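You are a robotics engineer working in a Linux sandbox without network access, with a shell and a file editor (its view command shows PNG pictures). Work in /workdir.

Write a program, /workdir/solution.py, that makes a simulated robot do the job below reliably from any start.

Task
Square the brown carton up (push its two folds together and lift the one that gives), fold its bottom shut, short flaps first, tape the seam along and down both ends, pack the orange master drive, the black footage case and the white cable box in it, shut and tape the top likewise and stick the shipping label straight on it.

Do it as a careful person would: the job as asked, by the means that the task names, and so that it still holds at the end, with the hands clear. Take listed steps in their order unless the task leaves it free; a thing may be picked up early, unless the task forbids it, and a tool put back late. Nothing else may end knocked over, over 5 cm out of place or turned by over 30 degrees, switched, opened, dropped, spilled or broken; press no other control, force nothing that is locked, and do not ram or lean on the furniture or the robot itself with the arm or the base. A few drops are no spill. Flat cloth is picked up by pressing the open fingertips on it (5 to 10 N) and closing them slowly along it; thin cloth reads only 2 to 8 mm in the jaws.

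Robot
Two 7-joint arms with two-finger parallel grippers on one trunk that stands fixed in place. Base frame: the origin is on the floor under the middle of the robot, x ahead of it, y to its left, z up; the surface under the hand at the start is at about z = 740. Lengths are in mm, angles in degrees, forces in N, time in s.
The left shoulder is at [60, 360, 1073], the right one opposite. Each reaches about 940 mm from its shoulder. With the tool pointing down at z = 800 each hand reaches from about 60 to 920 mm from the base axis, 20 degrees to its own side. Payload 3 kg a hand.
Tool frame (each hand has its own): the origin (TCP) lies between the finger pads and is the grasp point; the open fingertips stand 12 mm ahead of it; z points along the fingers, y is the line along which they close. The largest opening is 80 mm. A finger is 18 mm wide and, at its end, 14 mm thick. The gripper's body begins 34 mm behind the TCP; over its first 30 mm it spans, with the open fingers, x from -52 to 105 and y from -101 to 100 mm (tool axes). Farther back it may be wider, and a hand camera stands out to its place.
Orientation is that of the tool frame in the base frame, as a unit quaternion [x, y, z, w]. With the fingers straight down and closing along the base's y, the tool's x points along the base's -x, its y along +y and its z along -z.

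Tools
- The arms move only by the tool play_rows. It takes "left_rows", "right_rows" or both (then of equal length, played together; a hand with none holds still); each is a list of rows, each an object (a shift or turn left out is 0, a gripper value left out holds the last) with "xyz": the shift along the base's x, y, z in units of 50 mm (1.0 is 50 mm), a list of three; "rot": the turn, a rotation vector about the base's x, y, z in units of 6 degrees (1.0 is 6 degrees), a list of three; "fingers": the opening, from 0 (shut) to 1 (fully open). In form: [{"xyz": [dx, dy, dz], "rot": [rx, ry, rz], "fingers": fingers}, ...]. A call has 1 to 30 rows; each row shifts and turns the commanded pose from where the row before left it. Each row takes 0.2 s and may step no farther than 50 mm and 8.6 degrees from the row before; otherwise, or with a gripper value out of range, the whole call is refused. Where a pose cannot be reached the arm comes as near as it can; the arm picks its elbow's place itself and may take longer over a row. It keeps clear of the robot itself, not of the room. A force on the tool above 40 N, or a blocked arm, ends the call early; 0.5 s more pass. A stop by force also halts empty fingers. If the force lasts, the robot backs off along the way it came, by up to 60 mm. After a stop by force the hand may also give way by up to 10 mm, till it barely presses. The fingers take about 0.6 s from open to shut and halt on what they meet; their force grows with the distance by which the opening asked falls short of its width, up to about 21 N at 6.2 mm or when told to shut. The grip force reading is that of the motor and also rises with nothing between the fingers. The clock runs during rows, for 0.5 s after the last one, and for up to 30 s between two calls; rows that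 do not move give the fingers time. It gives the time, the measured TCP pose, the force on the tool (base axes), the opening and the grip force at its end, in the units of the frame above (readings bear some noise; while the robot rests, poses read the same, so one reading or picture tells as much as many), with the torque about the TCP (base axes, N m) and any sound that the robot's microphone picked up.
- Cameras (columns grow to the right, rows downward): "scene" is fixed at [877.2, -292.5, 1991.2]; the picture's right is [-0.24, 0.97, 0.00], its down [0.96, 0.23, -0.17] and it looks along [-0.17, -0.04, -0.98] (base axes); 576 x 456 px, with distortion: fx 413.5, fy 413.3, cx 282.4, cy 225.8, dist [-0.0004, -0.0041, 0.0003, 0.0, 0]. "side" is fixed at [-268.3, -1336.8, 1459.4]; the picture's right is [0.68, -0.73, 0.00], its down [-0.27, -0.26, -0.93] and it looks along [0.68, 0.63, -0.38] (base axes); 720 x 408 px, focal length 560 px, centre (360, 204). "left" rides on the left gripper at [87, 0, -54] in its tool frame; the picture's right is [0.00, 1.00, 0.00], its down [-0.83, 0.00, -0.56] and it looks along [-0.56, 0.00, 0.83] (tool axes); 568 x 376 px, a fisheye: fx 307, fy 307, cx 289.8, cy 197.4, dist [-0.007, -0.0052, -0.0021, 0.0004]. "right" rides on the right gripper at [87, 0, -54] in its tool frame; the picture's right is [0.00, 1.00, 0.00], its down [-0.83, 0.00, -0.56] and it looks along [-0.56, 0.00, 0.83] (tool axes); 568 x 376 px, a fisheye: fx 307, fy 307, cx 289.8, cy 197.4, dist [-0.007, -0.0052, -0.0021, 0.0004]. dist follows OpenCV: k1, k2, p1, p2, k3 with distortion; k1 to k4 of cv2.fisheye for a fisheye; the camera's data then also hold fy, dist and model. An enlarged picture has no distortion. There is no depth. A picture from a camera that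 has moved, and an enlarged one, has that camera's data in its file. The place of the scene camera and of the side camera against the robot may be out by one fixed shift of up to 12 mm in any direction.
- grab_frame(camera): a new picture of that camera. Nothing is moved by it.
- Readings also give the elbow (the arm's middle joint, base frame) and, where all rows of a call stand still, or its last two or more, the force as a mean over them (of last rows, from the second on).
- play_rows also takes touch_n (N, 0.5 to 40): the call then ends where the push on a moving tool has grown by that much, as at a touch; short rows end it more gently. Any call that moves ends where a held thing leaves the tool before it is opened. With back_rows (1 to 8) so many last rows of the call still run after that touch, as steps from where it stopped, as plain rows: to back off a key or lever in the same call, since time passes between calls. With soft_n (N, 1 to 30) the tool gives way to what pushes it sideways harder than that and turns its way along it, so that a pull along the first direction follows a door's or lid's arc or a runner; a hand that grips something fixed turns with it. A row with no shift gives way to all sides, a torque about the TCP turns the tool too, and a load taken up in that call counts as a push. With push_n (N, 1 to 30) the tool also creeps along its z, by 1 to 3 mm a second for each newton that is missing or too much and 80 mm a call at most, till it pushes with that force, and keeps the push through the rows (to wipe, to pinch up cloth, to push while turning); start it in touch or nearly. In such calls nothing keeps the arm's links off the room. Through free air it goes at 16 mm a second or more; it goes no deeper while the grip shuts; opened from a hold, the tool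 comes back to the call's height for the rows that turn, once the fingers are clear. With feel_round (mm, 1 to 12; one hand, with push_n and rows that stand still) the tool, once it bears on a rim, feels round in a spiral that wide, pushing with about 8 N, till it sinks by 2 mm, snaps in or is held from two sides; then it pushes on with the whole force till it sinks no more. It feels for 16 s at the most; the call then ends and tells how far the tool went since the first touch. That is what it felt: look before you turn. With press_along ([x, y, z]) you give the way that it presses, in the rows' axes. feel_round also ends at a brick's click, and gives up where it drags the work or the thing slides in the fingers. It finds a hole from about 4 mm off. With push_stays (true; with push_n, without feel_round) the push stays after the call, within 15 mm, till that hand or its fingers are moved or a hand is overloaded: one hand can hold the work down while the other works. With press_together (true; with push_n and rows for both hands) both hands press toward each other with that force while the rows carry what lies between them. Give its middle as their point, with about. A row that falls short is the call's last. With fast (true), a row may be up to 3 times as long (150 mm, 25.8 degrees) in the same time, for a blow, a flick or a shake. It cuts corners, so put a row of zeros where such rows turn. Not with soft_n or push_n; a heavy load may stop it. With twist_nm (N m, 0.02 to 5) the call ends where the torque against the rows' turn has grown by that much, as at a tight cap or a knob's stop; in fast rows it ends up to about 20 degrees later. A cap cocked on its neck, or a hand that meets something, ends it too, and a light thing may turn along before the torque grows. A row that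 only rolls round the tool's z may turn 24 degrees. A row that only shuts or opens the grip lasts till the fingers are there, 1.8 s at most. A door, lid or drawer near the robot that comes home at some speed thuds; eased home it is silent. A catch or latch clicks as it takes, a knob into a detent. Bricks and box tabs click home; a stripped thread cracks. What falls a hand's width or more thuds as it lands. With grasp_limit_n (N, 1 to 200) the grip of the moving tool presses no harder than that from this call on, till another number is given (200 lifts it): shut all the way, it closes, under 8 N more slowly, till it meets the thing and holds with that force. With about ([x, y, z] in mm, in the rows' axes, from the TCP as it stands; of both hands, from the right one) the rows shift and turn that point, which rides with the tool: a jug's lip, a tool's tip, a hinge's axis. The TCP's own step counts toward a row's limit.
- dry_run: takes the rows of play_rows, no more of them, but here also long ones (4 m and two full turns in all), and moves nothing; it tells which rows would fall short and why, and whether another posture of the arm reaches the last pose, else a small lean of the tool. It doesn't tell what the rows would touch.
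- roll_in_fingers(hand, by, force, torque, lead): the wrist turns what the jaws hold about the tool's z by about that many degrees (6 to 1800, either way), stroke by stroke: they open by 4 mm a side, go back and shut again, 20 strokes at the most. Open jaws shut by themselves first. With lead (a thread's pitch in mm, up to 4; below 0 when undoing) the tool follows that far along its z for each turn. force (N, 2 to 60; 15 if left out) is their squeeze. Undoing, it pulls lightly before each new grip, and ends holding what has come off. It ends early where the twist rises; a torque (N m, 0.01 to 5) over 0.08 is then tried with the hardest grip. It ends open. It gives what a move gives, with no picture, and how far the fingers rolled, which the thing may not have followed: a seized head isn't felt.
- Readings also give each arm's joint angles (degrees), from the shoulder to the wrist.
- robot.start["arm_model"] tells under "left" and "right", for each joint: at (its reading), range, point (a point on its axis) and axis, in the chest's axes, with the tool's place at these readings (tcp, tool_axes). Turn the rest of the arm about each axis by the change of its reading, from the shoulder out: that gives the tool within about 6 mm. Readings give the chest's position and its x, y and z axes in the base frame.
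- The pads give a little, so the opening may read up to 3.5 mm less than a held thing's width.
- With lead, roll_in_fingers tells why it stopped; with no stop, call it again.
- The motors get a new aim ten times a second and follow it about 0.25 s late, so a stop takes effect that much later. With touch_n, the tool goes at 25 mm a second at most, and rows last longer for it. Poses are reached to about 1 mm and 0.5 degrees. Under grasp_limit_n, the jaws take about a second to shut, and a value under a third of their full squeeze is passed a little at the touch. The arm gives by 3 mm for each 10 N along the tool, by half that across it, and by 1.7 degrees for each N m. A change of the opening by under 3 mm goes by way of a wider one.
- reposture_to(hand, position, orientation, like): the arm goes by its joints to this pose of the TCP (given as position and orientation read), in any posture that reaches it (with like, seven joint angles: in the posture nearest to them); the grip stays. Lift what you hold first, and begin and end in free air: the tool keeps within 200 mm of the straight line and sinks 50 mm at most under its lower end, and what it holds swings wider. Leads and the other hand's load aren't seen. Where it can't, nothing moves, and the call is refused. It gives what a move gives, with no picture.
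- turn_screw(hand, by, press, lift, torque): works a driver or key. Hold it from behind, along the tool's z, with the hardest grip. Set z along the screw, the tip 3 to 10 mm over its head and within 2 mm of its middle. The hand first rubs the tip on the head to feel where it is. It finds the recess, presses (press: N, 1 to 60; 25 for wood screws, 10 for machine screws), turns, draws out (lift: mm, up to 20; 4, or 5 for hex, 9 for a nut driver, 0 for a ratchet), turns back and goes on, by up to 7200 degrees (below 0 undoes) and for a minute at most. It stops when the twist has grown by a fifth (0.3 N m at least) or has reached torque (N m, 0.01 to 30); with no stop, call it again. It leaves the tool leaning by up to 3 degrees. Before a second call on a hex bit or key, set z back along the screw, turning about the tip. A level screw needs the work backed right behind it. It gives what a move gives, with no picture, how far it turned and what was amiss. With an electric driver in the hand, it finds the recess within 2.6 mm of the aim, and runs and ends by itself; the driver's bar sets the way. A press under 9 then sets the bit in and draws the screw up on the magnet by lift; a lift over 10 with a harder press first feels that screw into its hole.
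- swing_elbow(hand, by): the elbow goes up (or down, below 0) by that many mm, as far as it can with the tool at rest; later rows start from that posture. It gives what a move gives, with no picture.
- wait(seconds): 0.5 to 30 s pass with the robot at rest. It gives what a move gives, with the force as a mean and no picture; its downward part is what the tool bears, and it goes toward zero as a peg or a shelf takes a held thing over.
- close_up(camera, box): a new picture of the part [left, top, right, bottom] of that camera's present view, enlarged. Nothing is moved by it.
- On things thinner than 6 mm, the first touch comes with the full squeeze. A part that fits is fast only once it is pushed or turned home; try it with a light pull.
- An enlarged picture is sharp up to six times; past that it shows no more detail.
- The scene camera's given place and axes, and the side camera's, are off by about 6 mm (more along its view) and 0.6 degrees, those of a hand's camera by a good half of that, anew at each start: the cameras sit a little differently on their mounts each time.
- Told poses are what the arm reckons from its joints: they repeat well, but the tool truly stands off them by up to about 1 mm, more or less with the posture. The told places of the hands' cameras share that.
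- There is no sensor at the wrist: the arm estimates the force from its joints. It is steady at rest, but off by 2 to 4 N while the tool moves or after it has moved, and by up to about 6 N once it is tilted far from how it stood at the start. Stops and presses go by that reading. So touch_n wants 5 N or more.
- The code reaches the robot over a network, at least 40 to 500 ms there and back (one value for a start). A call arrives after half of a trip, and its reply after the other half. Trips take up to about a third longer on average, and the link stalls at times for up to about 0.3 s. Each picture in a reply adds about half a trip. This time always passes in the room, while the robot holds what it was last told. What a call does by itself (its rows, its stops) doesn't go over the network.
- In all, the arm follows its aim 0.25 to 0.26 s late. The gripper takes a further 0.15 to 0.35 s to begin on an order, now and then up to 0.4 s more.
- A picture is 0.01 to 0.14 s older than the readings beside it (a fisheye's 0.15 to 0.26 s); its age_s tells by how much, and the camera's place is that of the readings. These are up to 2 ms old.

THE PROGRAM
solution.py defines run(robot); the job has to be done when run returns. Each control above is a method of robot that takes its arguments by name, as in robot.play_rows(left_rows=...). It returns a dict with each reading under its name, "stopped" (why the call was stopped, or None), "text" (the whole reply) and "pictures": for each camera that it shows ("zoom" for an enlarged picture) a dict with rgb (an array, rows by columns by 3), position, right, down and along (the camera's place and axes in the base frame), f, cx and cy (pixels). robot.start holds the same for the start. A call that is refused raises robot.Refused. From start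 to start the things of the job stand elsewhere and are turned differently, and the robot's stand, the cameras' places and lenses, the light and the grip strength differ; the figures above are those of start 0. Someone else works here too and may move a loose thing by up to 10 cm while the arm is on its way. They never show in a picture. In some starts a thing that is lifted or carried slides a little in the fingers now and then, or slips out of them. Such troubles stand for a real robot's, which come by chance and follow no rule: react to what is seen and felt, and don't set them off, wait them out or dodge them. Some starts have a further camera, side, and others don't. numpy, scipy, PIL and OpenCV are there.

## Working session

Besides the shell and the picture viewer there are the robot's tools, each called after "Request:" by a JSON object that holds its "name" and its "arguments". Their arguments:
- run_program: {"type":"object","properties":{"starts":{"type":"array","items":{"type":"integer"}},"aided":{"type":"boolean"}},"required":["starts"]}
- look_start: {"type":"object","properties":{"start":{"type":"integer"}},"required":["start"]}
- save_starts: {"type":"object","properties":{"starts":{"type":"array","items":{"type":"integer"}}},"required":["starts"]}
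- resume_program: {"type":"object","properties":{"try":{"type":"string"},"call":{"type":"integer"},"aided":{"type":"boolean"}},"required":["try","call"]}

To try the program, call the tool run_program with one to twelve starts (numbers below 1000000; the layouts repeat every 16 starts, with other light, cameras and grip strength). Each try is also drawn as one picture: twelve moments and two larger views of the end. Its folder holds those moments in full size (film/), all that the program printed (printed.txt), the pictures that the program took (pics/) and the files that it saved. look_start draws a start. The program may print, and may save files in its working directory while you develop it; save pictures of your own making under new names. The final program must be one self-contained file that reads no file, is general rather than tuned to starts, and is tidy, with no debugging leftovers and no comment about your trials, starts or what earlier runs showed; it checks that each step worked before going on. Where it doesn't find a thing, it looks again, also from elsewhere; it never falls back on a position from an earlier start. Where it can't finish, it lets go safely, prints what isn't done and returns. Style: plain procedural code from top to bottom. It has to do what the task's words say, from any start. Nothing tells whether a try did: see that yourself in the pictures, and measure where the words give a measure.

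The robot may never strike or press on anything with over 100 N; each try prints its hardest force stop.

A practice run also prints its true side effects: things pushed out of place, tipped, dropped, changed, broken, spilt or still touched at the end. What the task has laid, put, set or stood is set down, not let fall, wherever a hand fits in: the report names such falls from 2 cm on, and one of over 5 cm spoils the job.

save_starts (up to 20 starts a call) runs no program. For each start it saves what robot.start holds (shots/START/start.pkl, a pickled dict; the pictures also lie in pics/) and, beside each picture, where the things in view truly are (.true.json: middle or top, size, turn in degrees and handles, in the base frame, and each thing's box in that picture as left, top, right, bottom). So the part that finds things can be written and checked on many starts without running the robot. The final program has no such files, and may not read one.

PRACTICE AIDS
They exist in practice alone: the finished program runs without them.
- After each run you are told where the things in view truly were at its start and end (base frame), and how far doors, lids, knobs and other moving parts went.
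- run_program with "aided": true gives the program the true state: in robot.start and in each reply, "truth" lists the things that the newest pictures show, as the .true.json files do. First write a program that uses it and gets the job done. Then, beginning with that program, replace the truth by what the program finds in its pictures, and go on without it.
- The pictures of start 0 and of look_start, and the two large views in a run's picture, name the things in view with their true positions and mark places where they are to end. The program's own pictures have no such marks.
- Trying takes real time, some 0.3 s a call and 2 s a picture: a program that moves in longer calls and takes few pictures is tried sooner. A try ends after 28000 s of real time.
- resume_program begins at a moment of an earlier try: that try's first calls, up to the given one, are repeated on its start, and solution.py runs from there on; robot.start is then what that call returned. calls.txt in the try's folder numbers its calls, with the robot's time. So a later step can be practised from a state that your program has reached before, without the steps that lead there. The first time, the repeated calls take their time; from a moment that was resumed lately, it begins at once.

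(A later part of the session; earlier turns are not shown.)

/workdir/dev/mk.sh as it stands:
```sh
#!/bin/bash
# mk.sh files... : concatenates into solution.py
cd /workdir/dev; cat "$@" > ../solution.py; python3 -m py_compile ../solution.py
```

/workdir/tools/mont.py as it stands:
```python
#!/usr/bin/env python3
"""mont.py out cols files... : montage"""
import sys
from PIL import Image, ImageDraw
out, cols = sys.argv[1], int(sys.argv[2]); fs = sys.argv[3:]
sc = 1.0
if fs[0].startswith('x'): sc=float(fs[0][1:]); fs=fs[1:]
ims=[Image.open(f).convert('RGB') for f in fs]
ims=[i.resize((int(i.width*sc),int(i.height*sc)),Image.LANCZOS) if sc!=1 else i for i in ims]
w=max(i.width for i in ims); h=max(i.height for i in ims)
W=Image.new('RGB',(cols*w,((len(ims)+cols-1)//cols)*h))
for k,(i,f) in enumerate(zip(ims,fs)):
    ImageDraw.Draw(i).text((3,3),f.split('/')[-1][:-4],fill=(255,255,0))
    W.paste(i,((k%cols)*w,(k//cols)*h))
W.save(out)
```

```bash
cd /workdir && d=$(ls -d runs/* | sort -V | tail -1); cat $d/log.txt | sed 's/ [lrbf][btw][0-9]\+//g' | cut -c1-170; tools/mont.py pics/m.png 4 x0.7 $d/tape*.jpg 2>&1 | tail -1
```

```text
== 4 tape the bottom [call 149] t=338.2 real=423
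[153] carton 568.1,-270.2,10.3,2.1 c0.25 yaw 10.0 
[159] held |l 495,-281,948 d-0,-2,9 F-1,-1,14 o75 q50,38,9,89,-41,32,62 
bared 0 [31.  27.7]
[165] gun |r 483,-638,768 F-1,0,2 o22 
   g28,17,5 a-1,0
[172] 24,-54,-4 d0.8,-0.6 F-0,-1 T0.08 o22.0 g28,17,3 a-0,-4 b-1 
[173] -7,-54,-4 d5.6,-0.6 F3,-3 T-0.55 o23.2 g28,19,3 a4,-4 b-1 
[174] -7,-44,-4 d4.6,-1.3 F2,-4 T-0.44 o23.2 g27,20,3 a5,-4 b-2 rip
[174] pressed 7 |l 495,-282,948 d-1,-2,9 F-2,0,17 o76 q50,38,9,89,-41,32,62 |r 730,-241,1053 e1.3 F2,2,-4 o23 q-24,45,23,81,67,96,60 rip1
[175] -7,-14,-4 d4.2,-1.6 F1,-3 T-0.44 o23.2 g27,20,3 a5,-4 b-2 rip
[176] 8,-6,-2 d1.0,-0.6 F-2,-4 T-0.12 o22.0 g29,18,3 a1,-4 b-2 
[177] 13,6,12 d1.1,-0.6 F-2,-3 T0.16 o22.0 g30,17,3 a0,-5 b-2 
[178] 12,9,30 d-0.7,-1.3 F-3,-4 T0.34 o22.0 g30,18,3 a1,-4 b-2 
[179] 0,16,35 d0.3,-1.6 F-3,-3 T0.31 o22.0 g29,17,3 a0,-4 b-2 
[180] -14,7,35 d4.2,1.6 F-0,2 T-0.40 o22.8 g29,19,4 a3,-4 b-2 rip
[181] 70,7,30 d4.4,2.2 F-2,6 T-0.41 o23.2 g28,20,3 a5,-4 b-2 rip
[182] 15,10,12 d6.0,3.6 F-1,12 T-0.51 o23.9 g28,21,3 a8,-4 b-2 rip
[182] mid |l 495,-282,948 d-1,-2,9 F-0,-2,15 o76 |r 583,-267,1117 d0,1,3 e1.9 F-1,3,12 o24 rip5
   reach [168.5 -35.    0. ]
[184] side |l 555,-195,948 d0,-0,8 F-2,1,16 o76 q6,44,46,101,-22,20,-26 |r 582,-267,1117 d0,1,3 e1.8 F0,2,13 o24 q-36,16,24,115,70,104,36 rip5
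[185] -40,8,30 d2.6,0.3 F-1,2 T-0.13 o23.2 g29,19,3 a4,-3 b-2 rip, rip, rip
[186] 10,7,45 d1.0,-0.5 F-3,-0 T-0.04 o22.8 g29,19,4 a3,-3 b-2 rip, rip, rip
[187] -6,13,55 d-0.2,-2.4 F-3,-2 T0.40 o22.0 g30,17,3 a-0,-3 b-2 rip
   [188] extra {'the right upper arm leant on something, up to 6 N': ''}
[188] -17,5,72 d-0.3,-2.2 F1,-2 T0.50 o22.8 g32,16,3 a-2,-5 b-2 
[189] -17,-9,77 d0.9,-0.3 F-3,-2 T0.28 o22.8 g32,16,2 a-3,-7 b-2 
[190] -5,-10,77 d-1.1,-0.9 F-8,-1 T0.65 o23.9 g32,14,2 a-6,-7 b-0 rip
[190] near |l 556,-195,948 d1,-0,8 F-0,-1,18 o76 q6,44,46,101,-21,20,-26 |r 287,-319,995 d-1,2,0 F-9,2,-1 o24 q-47,-5,12,160,48,108,-59 rip13
[191] -5,-30,77 d-0.9,-0.6 F-5,-3 T0.64 o23.9 g32,14,2 a-6,-7 b-0 
[192] -5,-52,77 d-1.0,-0.5 F-7,-2 T0.62 o23.9 g33,14,2 a-7,-6 b-0 
[193] -7,-54,60 d1.3,0.6 F-2,-5 T0.29 o23.9 g32,13,3 a-6,-6 b-0 
[194] -8,-54,45 d1.6,0.6 F-3,-3 T0.41 o23.9 g32,14,2 a-6,-6 b-0 
[195] -9,-54,30 d-1.8,1.4 F-12,5 T0.60 o24.7 g32,12,4 a-10,-4 b1 
[195] cut |l 556,-195,948 d2,-0,8 F1,-1,16 o76 |r 384,-302,1044 d-1,2,2 F-12,2,5 o25 rip13
[196] -50,-54,30 d1.4,0.8 F-2,-2 T0.26 o24.7 g32,12,3 a-10,-5 b1 
   [198] extra {'heard': 'snap'}
[198] 24,30,0 d1.9,-0.6 F-3,-3 T0.12 o22.0 g31,18,3 a1,-5 b-0 snap
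rips 13 True
== 5 turn the carton over [call 213] t=477.8 real=683
```

View /workdir/pics/m.png

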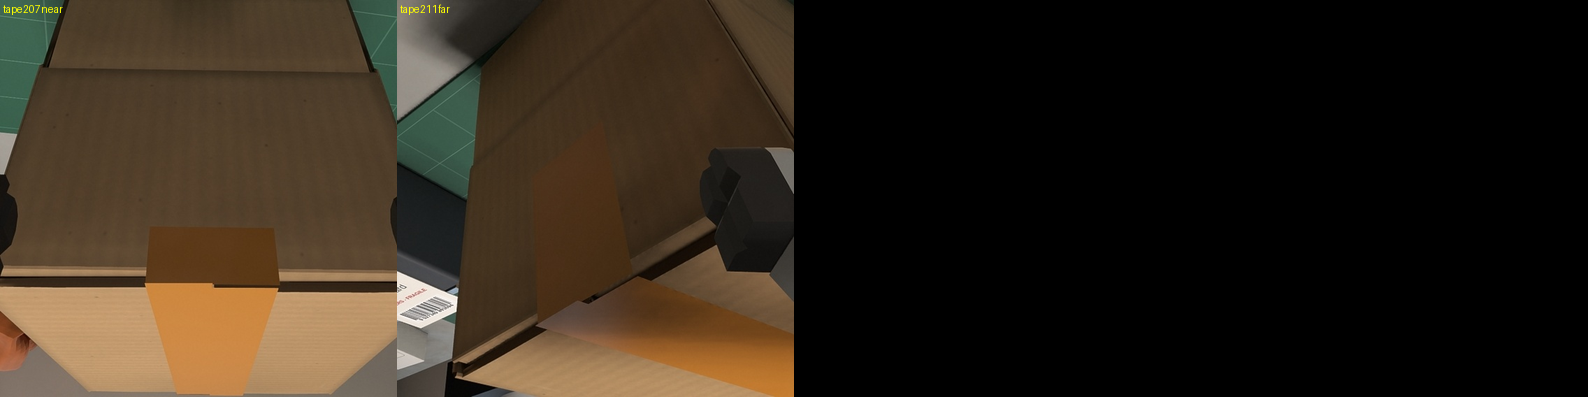

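```bash
cd /workdir && wc -l src/*.py && cat mk.sh
```

```text
   91 src/a_base.py
  107 src/b_motion.py
  143 src/c_vision.py
  221 src/d_find.py
   90 src/dbg.py
  290 src/e_carton.py
    1 src/extra.py
   95 src/f_tape.py
  158 src/g_pack.py
   78 src/h_label.py
   36 src/z_run.py
 1310 total
#!/bin/bash
# mk.sh final | mk.sh LAST [run step] : builds solution.py
cd /workdir/src
if [ "$1" = final ]; then cat [a-z]_*.py | grep -v '#D$' > ../solution.py
else (cat [a-z]_*.py dbg.py; echo "LAST = ${1:-99}"; [ -n "$2" ] && echo "RESUME = ('$2', $3)" || echo "RESUME = None"; [ -f extra.py ] && cat extra.py) > ../solution.py
[ -n "$2" ] && grep "^== $3 " ../runs/$2/log.txt
fi; python3 -m py_compile ../solution.py
```

```bash
cd /workdir && cat src/a_base.py src/b_motion.py
```

```text
"""Squares up a flat carton, shuts and tapes its bottom, packs it, shuts and tapes its top and labels it.

Lengths are in mm, angles in degrees. A pose is (position, rotation matrix); a spot is (x, y, yaw) on the table.
"""
import cv2
import numpy as np
from scipy.ndimage import map_coordinates
from scipy.optimize import least_squares, minimize
from scipy.spatial.transform import Rotation

X, Y, Z = np.eye(3)
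DOWN = np.diag([-1.0, 1.0, -1.0])
SIDE = {'left': 1, 'right': -1}
SHOULDER = {'left': (60, 360), 'right': (60, -360)}

TABLE, MAT = 740.0, 744.0
MAT_SIZE = (370, 960)

# The carton: card thickness, half its inside, half its walls' height (to the long and the short flaps' creases).
CARD = 3.6
HALF_LONG, HALF_SHORT = 120.0, 85.0
LONG_CREASE, SHORT_CREASE, FLAP = 51.0, 47.0, 85.0
FLAT_SIZE = (2 * (HALF_LONG + HALF_SHORT), 2 * (LONG_CREASE + FLAP))

# Height of the walls' middle as the carton lies on a long wall or a short one, or stands on flaps or on its bottom.
ON_LONG_WALL = MAT + HALF_SHORT + CARD
ON_SHORT_WALL = MAT + HALF_LONG + CARD
ON_FLAPS = MAT + LONG_CREASE + FLAP
ON_BOTTOM = MAT + LONG_CREASE + CARD / 2

ITEMS = {
    'orange master drive': dict(size=(105, 56, 22), tone='warm', sticker=36),
    'black footage case': dict(size=(85, 50, 24), tone='dark', sticker=31),
    'white cable box': dict(size=(110, 52, 32), tone='bright', sticker=0),
}
CARRY_Z = ON_BOTTOM + LONG_CREASE + FLAP + 48
LABEL_SIZE, LABEL_Z = (114, 76), 819.0
FINGER_FACE = np.array([9.0, 0.0, 2.0])

# Parts of the tape gun, seen from a point on its handle: x toward the roller, y toward the roll.
ROLLER, ROLL, HANDLE = np.array([[178.0, -35, 0], [73, 25, 0], [-49.5, 0, 0]])
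ROLLER_RADIUS, GUN_GRIP, GUN_Z = 12.0, 11.0, 768.0

state = {}


class Unfinished(Exception):
    """A step could not be done."""


# ---------------------------------------------------------------- geometry

def vec(*values):
    return np.array(values, float)


def rot(axis, angle):
    return Rotation.from_rotvec(np.radians(angle) * np.asarray(axis, float) / np.linalg.norm(axis)).as_matrix()


def sin(angle):
    return np.sin(np.radians(angle))


def cos(angle):
    return np.cos(np.radians(angle))


def wrap(angle, period=360):
    return (angle + period / 2) % period - period / 2


def at(spot, points):
    """Points given in a spot's own axes, in the base frame."""
    c, s = cos(spot[2]), sin(spot[2])
    return np.asarray(points, float) @ np.array([[c, s, 0], [-s, c, 0], [0, 0, 1]]) + (spot[0], spot[1], 0)


def within(spot, points):
    """Points of the base frame in a spot's own axes."""
    return (np.asarray(points, float) - (spot[0], spot[1], 0)) @ rot(Z, spot[2])


def pose_at(spot, position, rotation):
    return at(spot, position), rot(Z, spot[2]) @ rotation


def block(length, width, *heights):
    """Corners of a centred rectangle at each of the heights."""
    return np.array([(i * length / 2, j * width / 2, z) for z in heights for i in (-1, 1) for j in (-1, 1)])


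# ---------------------------------------------------------------- moving

def call(control, **arguments):
    reply = getattr(state['robot'], control)(**arguments)
    if 'left_position' in reply:
        state['reply'] = reply
    state['heard'] += str(reply.get('heard', ''))
    dbg_reply(control, reply)  #D
    return reply


def require(condition, trouble):
    if not condition:
        raise Unfinished(trouble)


def measured(hand):
    reply = state['reply']
    return vec(*reply[hand + '_position']), Rotation.from_quat(reply[hand + '_orientation']).as_matrix()


def force(hand):
    return vec(*state['reply'][hand + '_wrist_force'])


def opening(hand):
    return state['reply'][hand + '_opening']


def moved(pose, offset):
    return pose[0] + offset, pose[1]


def raised(poses, height):
    return {hand: moved(pose, height * Z) for hand, pose in poses.items()}


def move(*ways, step=40, turn=8, grip=None, may_stop=False, **options):
    """Takes the hands through the ways, each a pose for every moving hand. Tells whether they got to the end."""
    hands = list(ways[0])
    track = {hand: [state['aim'][hand]] for hand in hands}
    rows = {hand: [] for hand in hands}
    for way in ways:
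        legs = {hand: (way[hand][0] - track[hand][-1][0],
                       Rotation.from_matrix(way[hand][1] @ track[hand][-1][1].T).as_rotvec(degrees=True))
                for hand in hands}
        count = max(1, *(int(np.ceil(max(np.linalg.norm(d) / step, np.linalg.norm(w) / turn))) for d, w in legs.values()))
        for hand, (distance, angle) in legs.items():
            row = {'xyz': (distance / count / 50).tolist(), 'rot': (angle / count / 6).tolist()}
            if grip is not None:
                row['fingers'] = (grip[hand] if isinstance(grip, dict) else grip) / 80
            rows[hand] += [row] * count
            twist = Rotation.from_rotvec(angle / count, degrees=True).as_matrix()
            for _ in range(count):
                position, rotation = track[hand][-1]
                track[hand].append((position + distance / count, twist @ rotation))
    total = len(rows[hands[0]])
    for first in range(0, total, 30):
        reply = call('play_rows', **{hand + '_rows': rows[hand][first:first + 30] for hand in hands}, **options)
        trouble = reply['stopped'] or next((key for key in reply if 'out of reach' in key), None)
        for hand in hands:
            state['aim'][hand] = measured(hand) if trouble else track[hand][min(first + 30, total)]
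        if trouble:
            require(may_stop, trouble)
            return False
    return True


def go(hand, *poses, **options):
    return move(*({hand: pose} for pose in poses), **options)


def shift(hand, offset, **options):
    return go(hand, moved(state['aim'][hand], offset), **options)


def fingers(width, *hands, **options):
    return move({hand: state['aim'][hand] for hand in hands}, grip=width, **options)


def touch(hand, offset, step=1.0, push=6):
    """Creeps by the offset at most. Tells whether the hand met something."""
    return not shift(hand, offset, step=step, touch_n=push, may_stop=True)


def reposture(hand, pose, like):
    reply = call('reposture_to', hand=hand, position=pose[0].tolist(), like=list(like),
                 orientation=Rotation.from_matrix(pose[1]).as_quat().tolist())
    state['aim'][hand] = measured(hand) if reply['stopped'] else pose
    require(not reply['stopped'], reply['stopped'])


def gate(*hands):
    """High poses beside the work, on the way to and from the parking places."""
    return {hand: (vec(440, SIDE[hand] * 540, 1120), rot(Z, SIDE[hand] * 25) @ DOWN) for hand in hands}


def park():
    """Takes both arms out of the scene camera's sight, and into the posture that all steps begin with."""
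    places = {hand: (vec(150, s * 740, 1120), rot(Z, s * 75) @ DOWN) for hand, s in SIDE.items()}
    places = {hand: pose for hand, pose in places.items() if np.linalg.norm(state['aim'][hand][0] - pose[0]) > 1}
    if places:
        move(gate(*places), places, step=49, may_stop=True)
    for hand, pose in places.items():
        reposture(hand, pose, (-74, -30, 0, 140, 0, 70, 0))
```

```bash
cd /workdir && cat src/f_tape.py src/z_run.py src/dbg.py src/extra.py
```

```text
# ---------------------------------------------------------------- taping

def gun_rest():
    return pose_at(state['gun'], (GUN_GRIP, 0, GUN_Z), DOWN)


def take_gun():
    """Grasps the handle with one finger up against the roll, which keeps the gun from turning in the jaws."""
    beside = pose_at(state['gun'], (-3, 0, GUN_Z), DOWN)
    move(gate('right'), {'right': moved(beside, 200 * Z)}, {'right': moved(beside, 50 * Z)}, grip=46)
    check_undisturbed(state['gun'], 160)
    go('right', beside, step=12)
    fingers(28, 'right')
    go('right', pose_at(state['gun'], (GUN_GRIP + 3, 0, GUN_Z), DOWN), step=2)
    fingers(0, 'right')
    note('gun', 'r'); dbg_gun()  #D
    require(17 < opening('right') < 27, 'the tape gun is not in the hand')
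    state['held']['right'] = gun_rest()
    go('right', moved(gun_rest(), 120 * Z), (vec(540, gun_rest()[0][1], GUN_Z + 330), gun_rest()[1]), step=30)


def return_gun():
    reposture('right', moved(gun_rest(), 300 * Z), (-17, 19, -11, 121, 6, 40, -42))
    go('right', moved(gun_rest(), 15 * Z), step=30)
    touch('right', -15 * Z, step=1.5)
    fingers(46, 'right')
    del state['held']['right']
    go('right', pose_at(state['gun'], (0, 0, GUN_Z + 5), DOWN), moved(gun_rest(), 200 * Z), step=25)


def tape_seam(middle):
    """Holds the long flaps shut with the left hand, and rolls tape up the far end, along the seam and down the near end."""
    find_carton(standing_shape(middle, 90, 55), 0)
    find_gun(overview())
    spot, top, end = lengthwise(), middle + LONG_CREASE + CARD / 2, HALF_LONG + CARD
    on_both = pose_at(spot, *by_tips(vec(-68, 0, top + 4.5), rot(Z, -35) @ rot(Y, -30) @ DOWN))
    on_one = pose_at(spot, *by_tips(vec(0, 70, top + 4.9), rot(X, -33) @ rot(Z, -90) @ DOWN))
    reach = ROLLER - GUN_GRIP * X

    def gun_pose(x, z, lean, y=0):
        """The pose that has the roller's axle at x along the seam and z above the top, the handle leaning toward the robot."""
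        axes = rot(Y, -lean) @ np.column_stack([-Z, X, -Y])
        return pose_at(spot, vec(x, y, top + z) - axes @ reach, axes @ DOWN)

    def roller(*stages, **options):
        if DETAIL: return dbg_roller(stages, options, gun_pose, spot, top, reach)  #D
        go('right', *(gun_pose(*stage) for stage in stages), **options)

    move(gate('left'), step=49, grip=76)
    reposture('left', moved(on_both, 150 * Z), (45, 30, 10, 85, -35, 45, 55))
    go('left', moved(on_both, 70 * Z))
    go('left', moved(on_both, -8.5 * Z), step=6)
    note('held', 'l', q=True)  #D
    take_gun()
    roller((-20, 70, 0, -180), (60, 50, 0), (end + 10, 35, 0), (end + 32, 10, -4), (end + 24, -54, -4), step=25, turn=6)
    state['heard'] = ''
    for depth in (7, 14, 22, 32):
        roller((end - depth, -54, -4), (end - depth, -44, -4), step=3)
        if 'rip' in state['heard']:
            break
    note(f'pressed {depth}', q=True)  #D
    roller((end - depth, -14, -4), (end + 8, -6, -2), step=4)
    roller((end + 13, 6, 12), (end + 12, 9, 30), (end, 16, 35), (end - 14, 7, 35), step=4, turn=4)
    roller((70, 7, 30), (15, 10, 12), step=6)
    note('mid')  #D
    reach[0] += measured('right')[0][2] - gun_pose(15, ROLLER_RADIUS, 12)[0][2]
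    dbg('   reach', reach)  #D
    go('left', moved(on_both, 40 * Z), moved(on_both, rot(Z, spot[2]) @ (-20, 90, 50)), moved(on_one, 25 * Z), step=25)
    go('left', moved(on_one, -8 * Z), step=3)
    note('side', q=True)  #D
    roller((-40, 8, 30), (10 - end, 7, 45), step=6, turn=3)
    roller((-end - 6, 13, 55), (-end - 17, 5, 72), (-end - 17, -9, 77), step=4, turn=4)
    roller((-end - 5, -10, 77), step=2)
    note('near', q=True)  #D
    roller((-end - 5, -30, 77), (-end - 5, -52, 77), step=4)
    roller((-end - 7, -54, 60), (-end - 8, -54, 45), (-end - 9, -54, 30), step=6, turn=3)
    note('cut')  #D
    roller((-end - 50, -54, 30), step=6)
    roller((-end - 55, 40, 28), (-100, 30, 0, -220), step=30, turn=6)
    laid, cut = state['heard'].count('rip'), 'snap' in state['heard']
    dbg('rips', laid, cut)  #D
    shift('left', vec(0, 40, 100))
    return_gun()
    dbg_tape(middle)  #D
    require(laid >= 12 and cut, 'the tape did not run')


def tape_bottom():
    tape_seam(ON_FLAPS)


def tape_top():
    tape_seam(ON_BOTTOM)


# ---------------------------------------------------------------- the job

def look_round():
    park()
    find_mat()
    calibrate()
    park()
    find_mat()


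STEPS = [
    ('look round', look_round),
    ('square the carton up', square_up),
    ('stand the carton bottom up', stand_bottom_up),
    ('fold the bottom shut', fold_bottom),
    ('tape the bottom', tape_bottom),
    ('turn the carton over', turn_over),
    ('pack the orange master drive', pack_drive),
    ('pack the black footage case', pack_case),
    ('pack the white cable box', pack_cable_box),
    ('fold the top shut', fold_top),
    ('tape the top', tape_top),
    ('stick the label on', stick_label),
]


def run(robot):
    state.update(robot=robot, reply=robot.start, heard='', correction=np.zeros(6), items=dict.fromkeys(ITEMS), held={})
    state['aim'] = {hand: measured(hand) for hand in SIDE}
    for number, (name, step) in enumerate(STEPS):
        if not dbg_step(number, name): continue  #D
        try:
            step()
        except Exception:  #D
            return dbg_crash()  #D


# ================= development aids
import pickle, os, time
np.set_printoptions(precision=1, suppress=True, linewidth=220)
D = {'truth': {}, 'fresh': set(), 'base': 0, 'n': 0, 'fits': 0, 't0': time.time()}
def fm(v, n=0): return ','.join(f'{x:.{n}f}' for x in v)
def dbg(*a):
    with open('log.txt', 'a') as f: print(*a, file=f)
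def dbg_reply(control, r):
    D['n'] += 1
    if r.get('truth'):
        D['fresh'] = {t['name'] for t in r['truth']}
        for t in r['truth']: D['truth'][t['name']] = t
    extra = {k: v for k, v in r.items() if not k.startswith(('left_', 'right_', 'chest', 'left joints', 'right joints', 'stop')) and k not in ('text', 'time', 'truth', 'pictures') and not (k == 'heard' and not v.replace('rip', '').strip(', '))}
    if extra and control not in ('grab_frame', 'close_up'): dbg(f"   [{D['n']}] extra", str(extra)[:230])
    if r.get('stopped') and 'changed by as much' not in r['stopped']: dbg(f"   [{D['n']}] STOP", r['stopped'][:120])
def tstr():
    T = D['truth']
    s = ' '.join(''.join(w[0] for w in n.split()[2:4]) + f"{T[n]['now']:.0f}" for n in sorted(D['fresh']) if 'now' in T[n] and 'carton' in n and abs(T[n]['now']) > 2.5 and n.split()[2:] not in (['back', 'wall'], ['left', 'wall']))
    return s
def note(tag, hands='lr', q=False):
    r = state['reply']; out = f"[{D['n']}] {tag}"
    for h in hands:
        h = {'l': 'left', 'r': 'right'}[h]
        p, R = measured(h); e = Rotation.from_matrix(R @ state['aim'][h][1].T).magnitude() * 57.3; d = p - state['aim'][h][0]
        out += f" |{h[0]} {fm(p)}" + (f" d{fm(d)}" if np.abs(d).max() > 1.5 else '') + (f" e{e:.1f}" if e > .8 else '') + f" F{fm(force(h))}" + (f" o{opening(h):.0f}" if 0.5 < opening(h) < 79 else '')
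        if q: out += ' q' + fm(r[h + '_joint angles'])
    n = state['heard'].count('rip')
    dbg(out, tstr(), f'rip{n}' if n and 'right' in state['held'] else '')
def dbg_fit(view, shape, v, c):
    im = np.ascontiguousarray(view['rgb'][..., ::-1])
    for p in shape(*v[3:]): cv2.polylines(im, [(cv2.convexHull(project(view, at(v, p)).astype(np.float32)) * 16).astype(np.int32)], True, (255, 255, 0), 1, cv2.LINE_AA, 4)
    cv2.putText(im, f"{D['n']} {c:.2f}", (5, 25), 0, .8, (255, 0, 255), 2)
    cv2.imwrite(f"fit{D['n']:03d}.jpg", im); D['view'] = view
def true_carton():
    T = D['truth']; F = D['fresh']
    for a, b in (('brown carton', 'brown carton back wall'), ('brown carton left wall', 'brown carton right wall')):
        if a in F and b in F: return (np.array(T[a]['centre']) + T[b]['centre']) / 2
def dbg_carton(fit, c):
    t = true_carton(); T = D['truth']
    pickle.dump((D['view'], fit, {k: T[k] for k in D['fresh']}, state['mat']), open(f"carton{D['n']:03d}.pkl", 'wb'))
    s = f" err {fm(fit[:2] - t[:2], 1)} z{t[2]:.0f}" if t is not None else ''
    if 'brown carton' in D['fresh']: s += f" yaw {T['brown carton']['yaw']}"
    for n in ITEMS:
        if n in D['fresh'] and n not in state['items']: s += f" {n[:2]}:{fm(within(fit, T[n]['centre']))}/{wrap(T[n]['yaw'] - fit[2], 180):.0f}"
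    dbg(f"[{D['n']}] carton {fm(fit, 1)} c{c:.2f}" + s, tstr())
def dbg_step(number, name):
    if RESUME and not D.get('resumed'):
        if number < RESUME[1]: return False
        saved, n = pickle.load(open(f'/workdir/runs/{RESUME[0]}/state{number}.pkl', 'rb'))
        state.update(saved); D['n'] = n; D['resumed'] = True
    if number > LAST + 1: return False
    pickle.dump(({k: v for k, v in state.items() if k != 'robot'}, D['n']), open(f'state{number}.pkl', 'wb'))
    dbg(f"== {number} {name} [call {D['n']}] t={state['reply'].get('time')} real={time.time() - D['t0']:.0f}")
    return number <= LAST
def dbg_crash():
    import traceback, sys
    dbg('CRASH', repr(sys.exc_info()[1])[:200], ' < '.join(f'{f.name}:{f.lineno}' for f in traceback.extract_tb(sys.exc_info()[2])[::-1]))
    note('then', q=True); call('grab_frame', camera='side' if 'side' in state['robot'].start.get('pictures', {'side': 0}) else 'scene')
def dbg_label():
    call('close_up', camera='side', box=[200, 60, 520, 300]) if 'side' in D.setdefault('cams', state['robot'].start.get('pictures', {})) else overview()
    t = D['truth'].get('shipping label')
    if t and 'shipping label' in D['fresh']: dbg('   label', {k: v for k, v in t.items() if k not in ('name', 'box', 'size', 'boxes')}, 'in carton', within(lengthwise(), t['centre']), round(wrap(t['yaw'] + 90 - lengthwise()[2], 180), 1))
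def dbg_tape(middle):
    spot, top = lengthwise(), middle + 53
    move(gate('left'), step=49, may_stop=True)
    for tag, x, y, yaw in (('near', -215, 0, 0), ('far', 190, -50, 125)):
        go('right', pose_at(spot, (x, y, top + 130), rot(Z, yaw) @ DOWN), pose_at(spot, (x, y, top + 20), rot(Z, yaw) @ rot(Y, -10 if x < 0 else 0) @ DOWN), step=49, grip=80, may_stop=True)
        v = hand_view('right'); c = project(v, at(spot, (np.sign(x) * 124, 0, top - 35)))
        box = np.clip([c[0] - 110, c[1] - 73, c[0] + 110, c[1] + 73], 0, [v['rgb'].shape[1], v['rgb'].shape[0]] * 2)
        cv2.imwrite(f'tape{D["n"]:03d}{tag}.jpg', call('close_up', camera='right', box=[int(b) for b in box])['pictures']['zoom']['rgb'][..., ::-1])
        shift('right', 110 * Z, may_stop=True)
DETAIL = False
def dbg_gun(say=True):
    if not DETAIL: return ''
    if say: hand_view('right')
    t = D['truth'].get('red tape gun')
    if 'red tape gun' not in D['fresh']: return ''
    p, R = measured('right'); c, h = ((np.array(v) - p) @ R @ DOWN for v in (t['centre'], t['handles'][0]))
    s = f"g{fm(c)} a{np.degrees(np.arctan2(*(c - h)[1::-1])) - 10.3:.0f},{np.degrees(np.arctan2(*(c - h)[2::-2])):.0f}"
    if say: dbg('  ', s)
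    return s
def dbg_roller(stages, options, gun_pose, spot, top, reach):
    for st in stages:
        n = len(state['heard']); x, z, lean = st[:3]
        go('right', gun_pose(*st), **options); r = state['reply']
        p, R = measured('right'); g = within(spot, p + R @ DOWN.T @ reach) - top * Z
        if options['step'] < 20 or st is stages[-1]:
            dbg(f"[{D['n']}] {x - np.sign(x) * 123.6 * (abs(x) > 90):.0f},{z},{lean} d{g[0] - x:.1f},{g[2] - z:.1f} F{fm((force('right') @ rot(Z, spot[2]))[::2])} T{(vec(*r['right_wrist_torque']) @ rot(Z, spot[2]))[1]:.2f} o{opening('right'):.1f}", dbg_gun(False), 'b' + fm(within(spot, D['truth']['brown carton']['centre'])[:1]) if 'brown carton' in D['fresh'] else '', state['heard'][n:])
DETAIL = True
```

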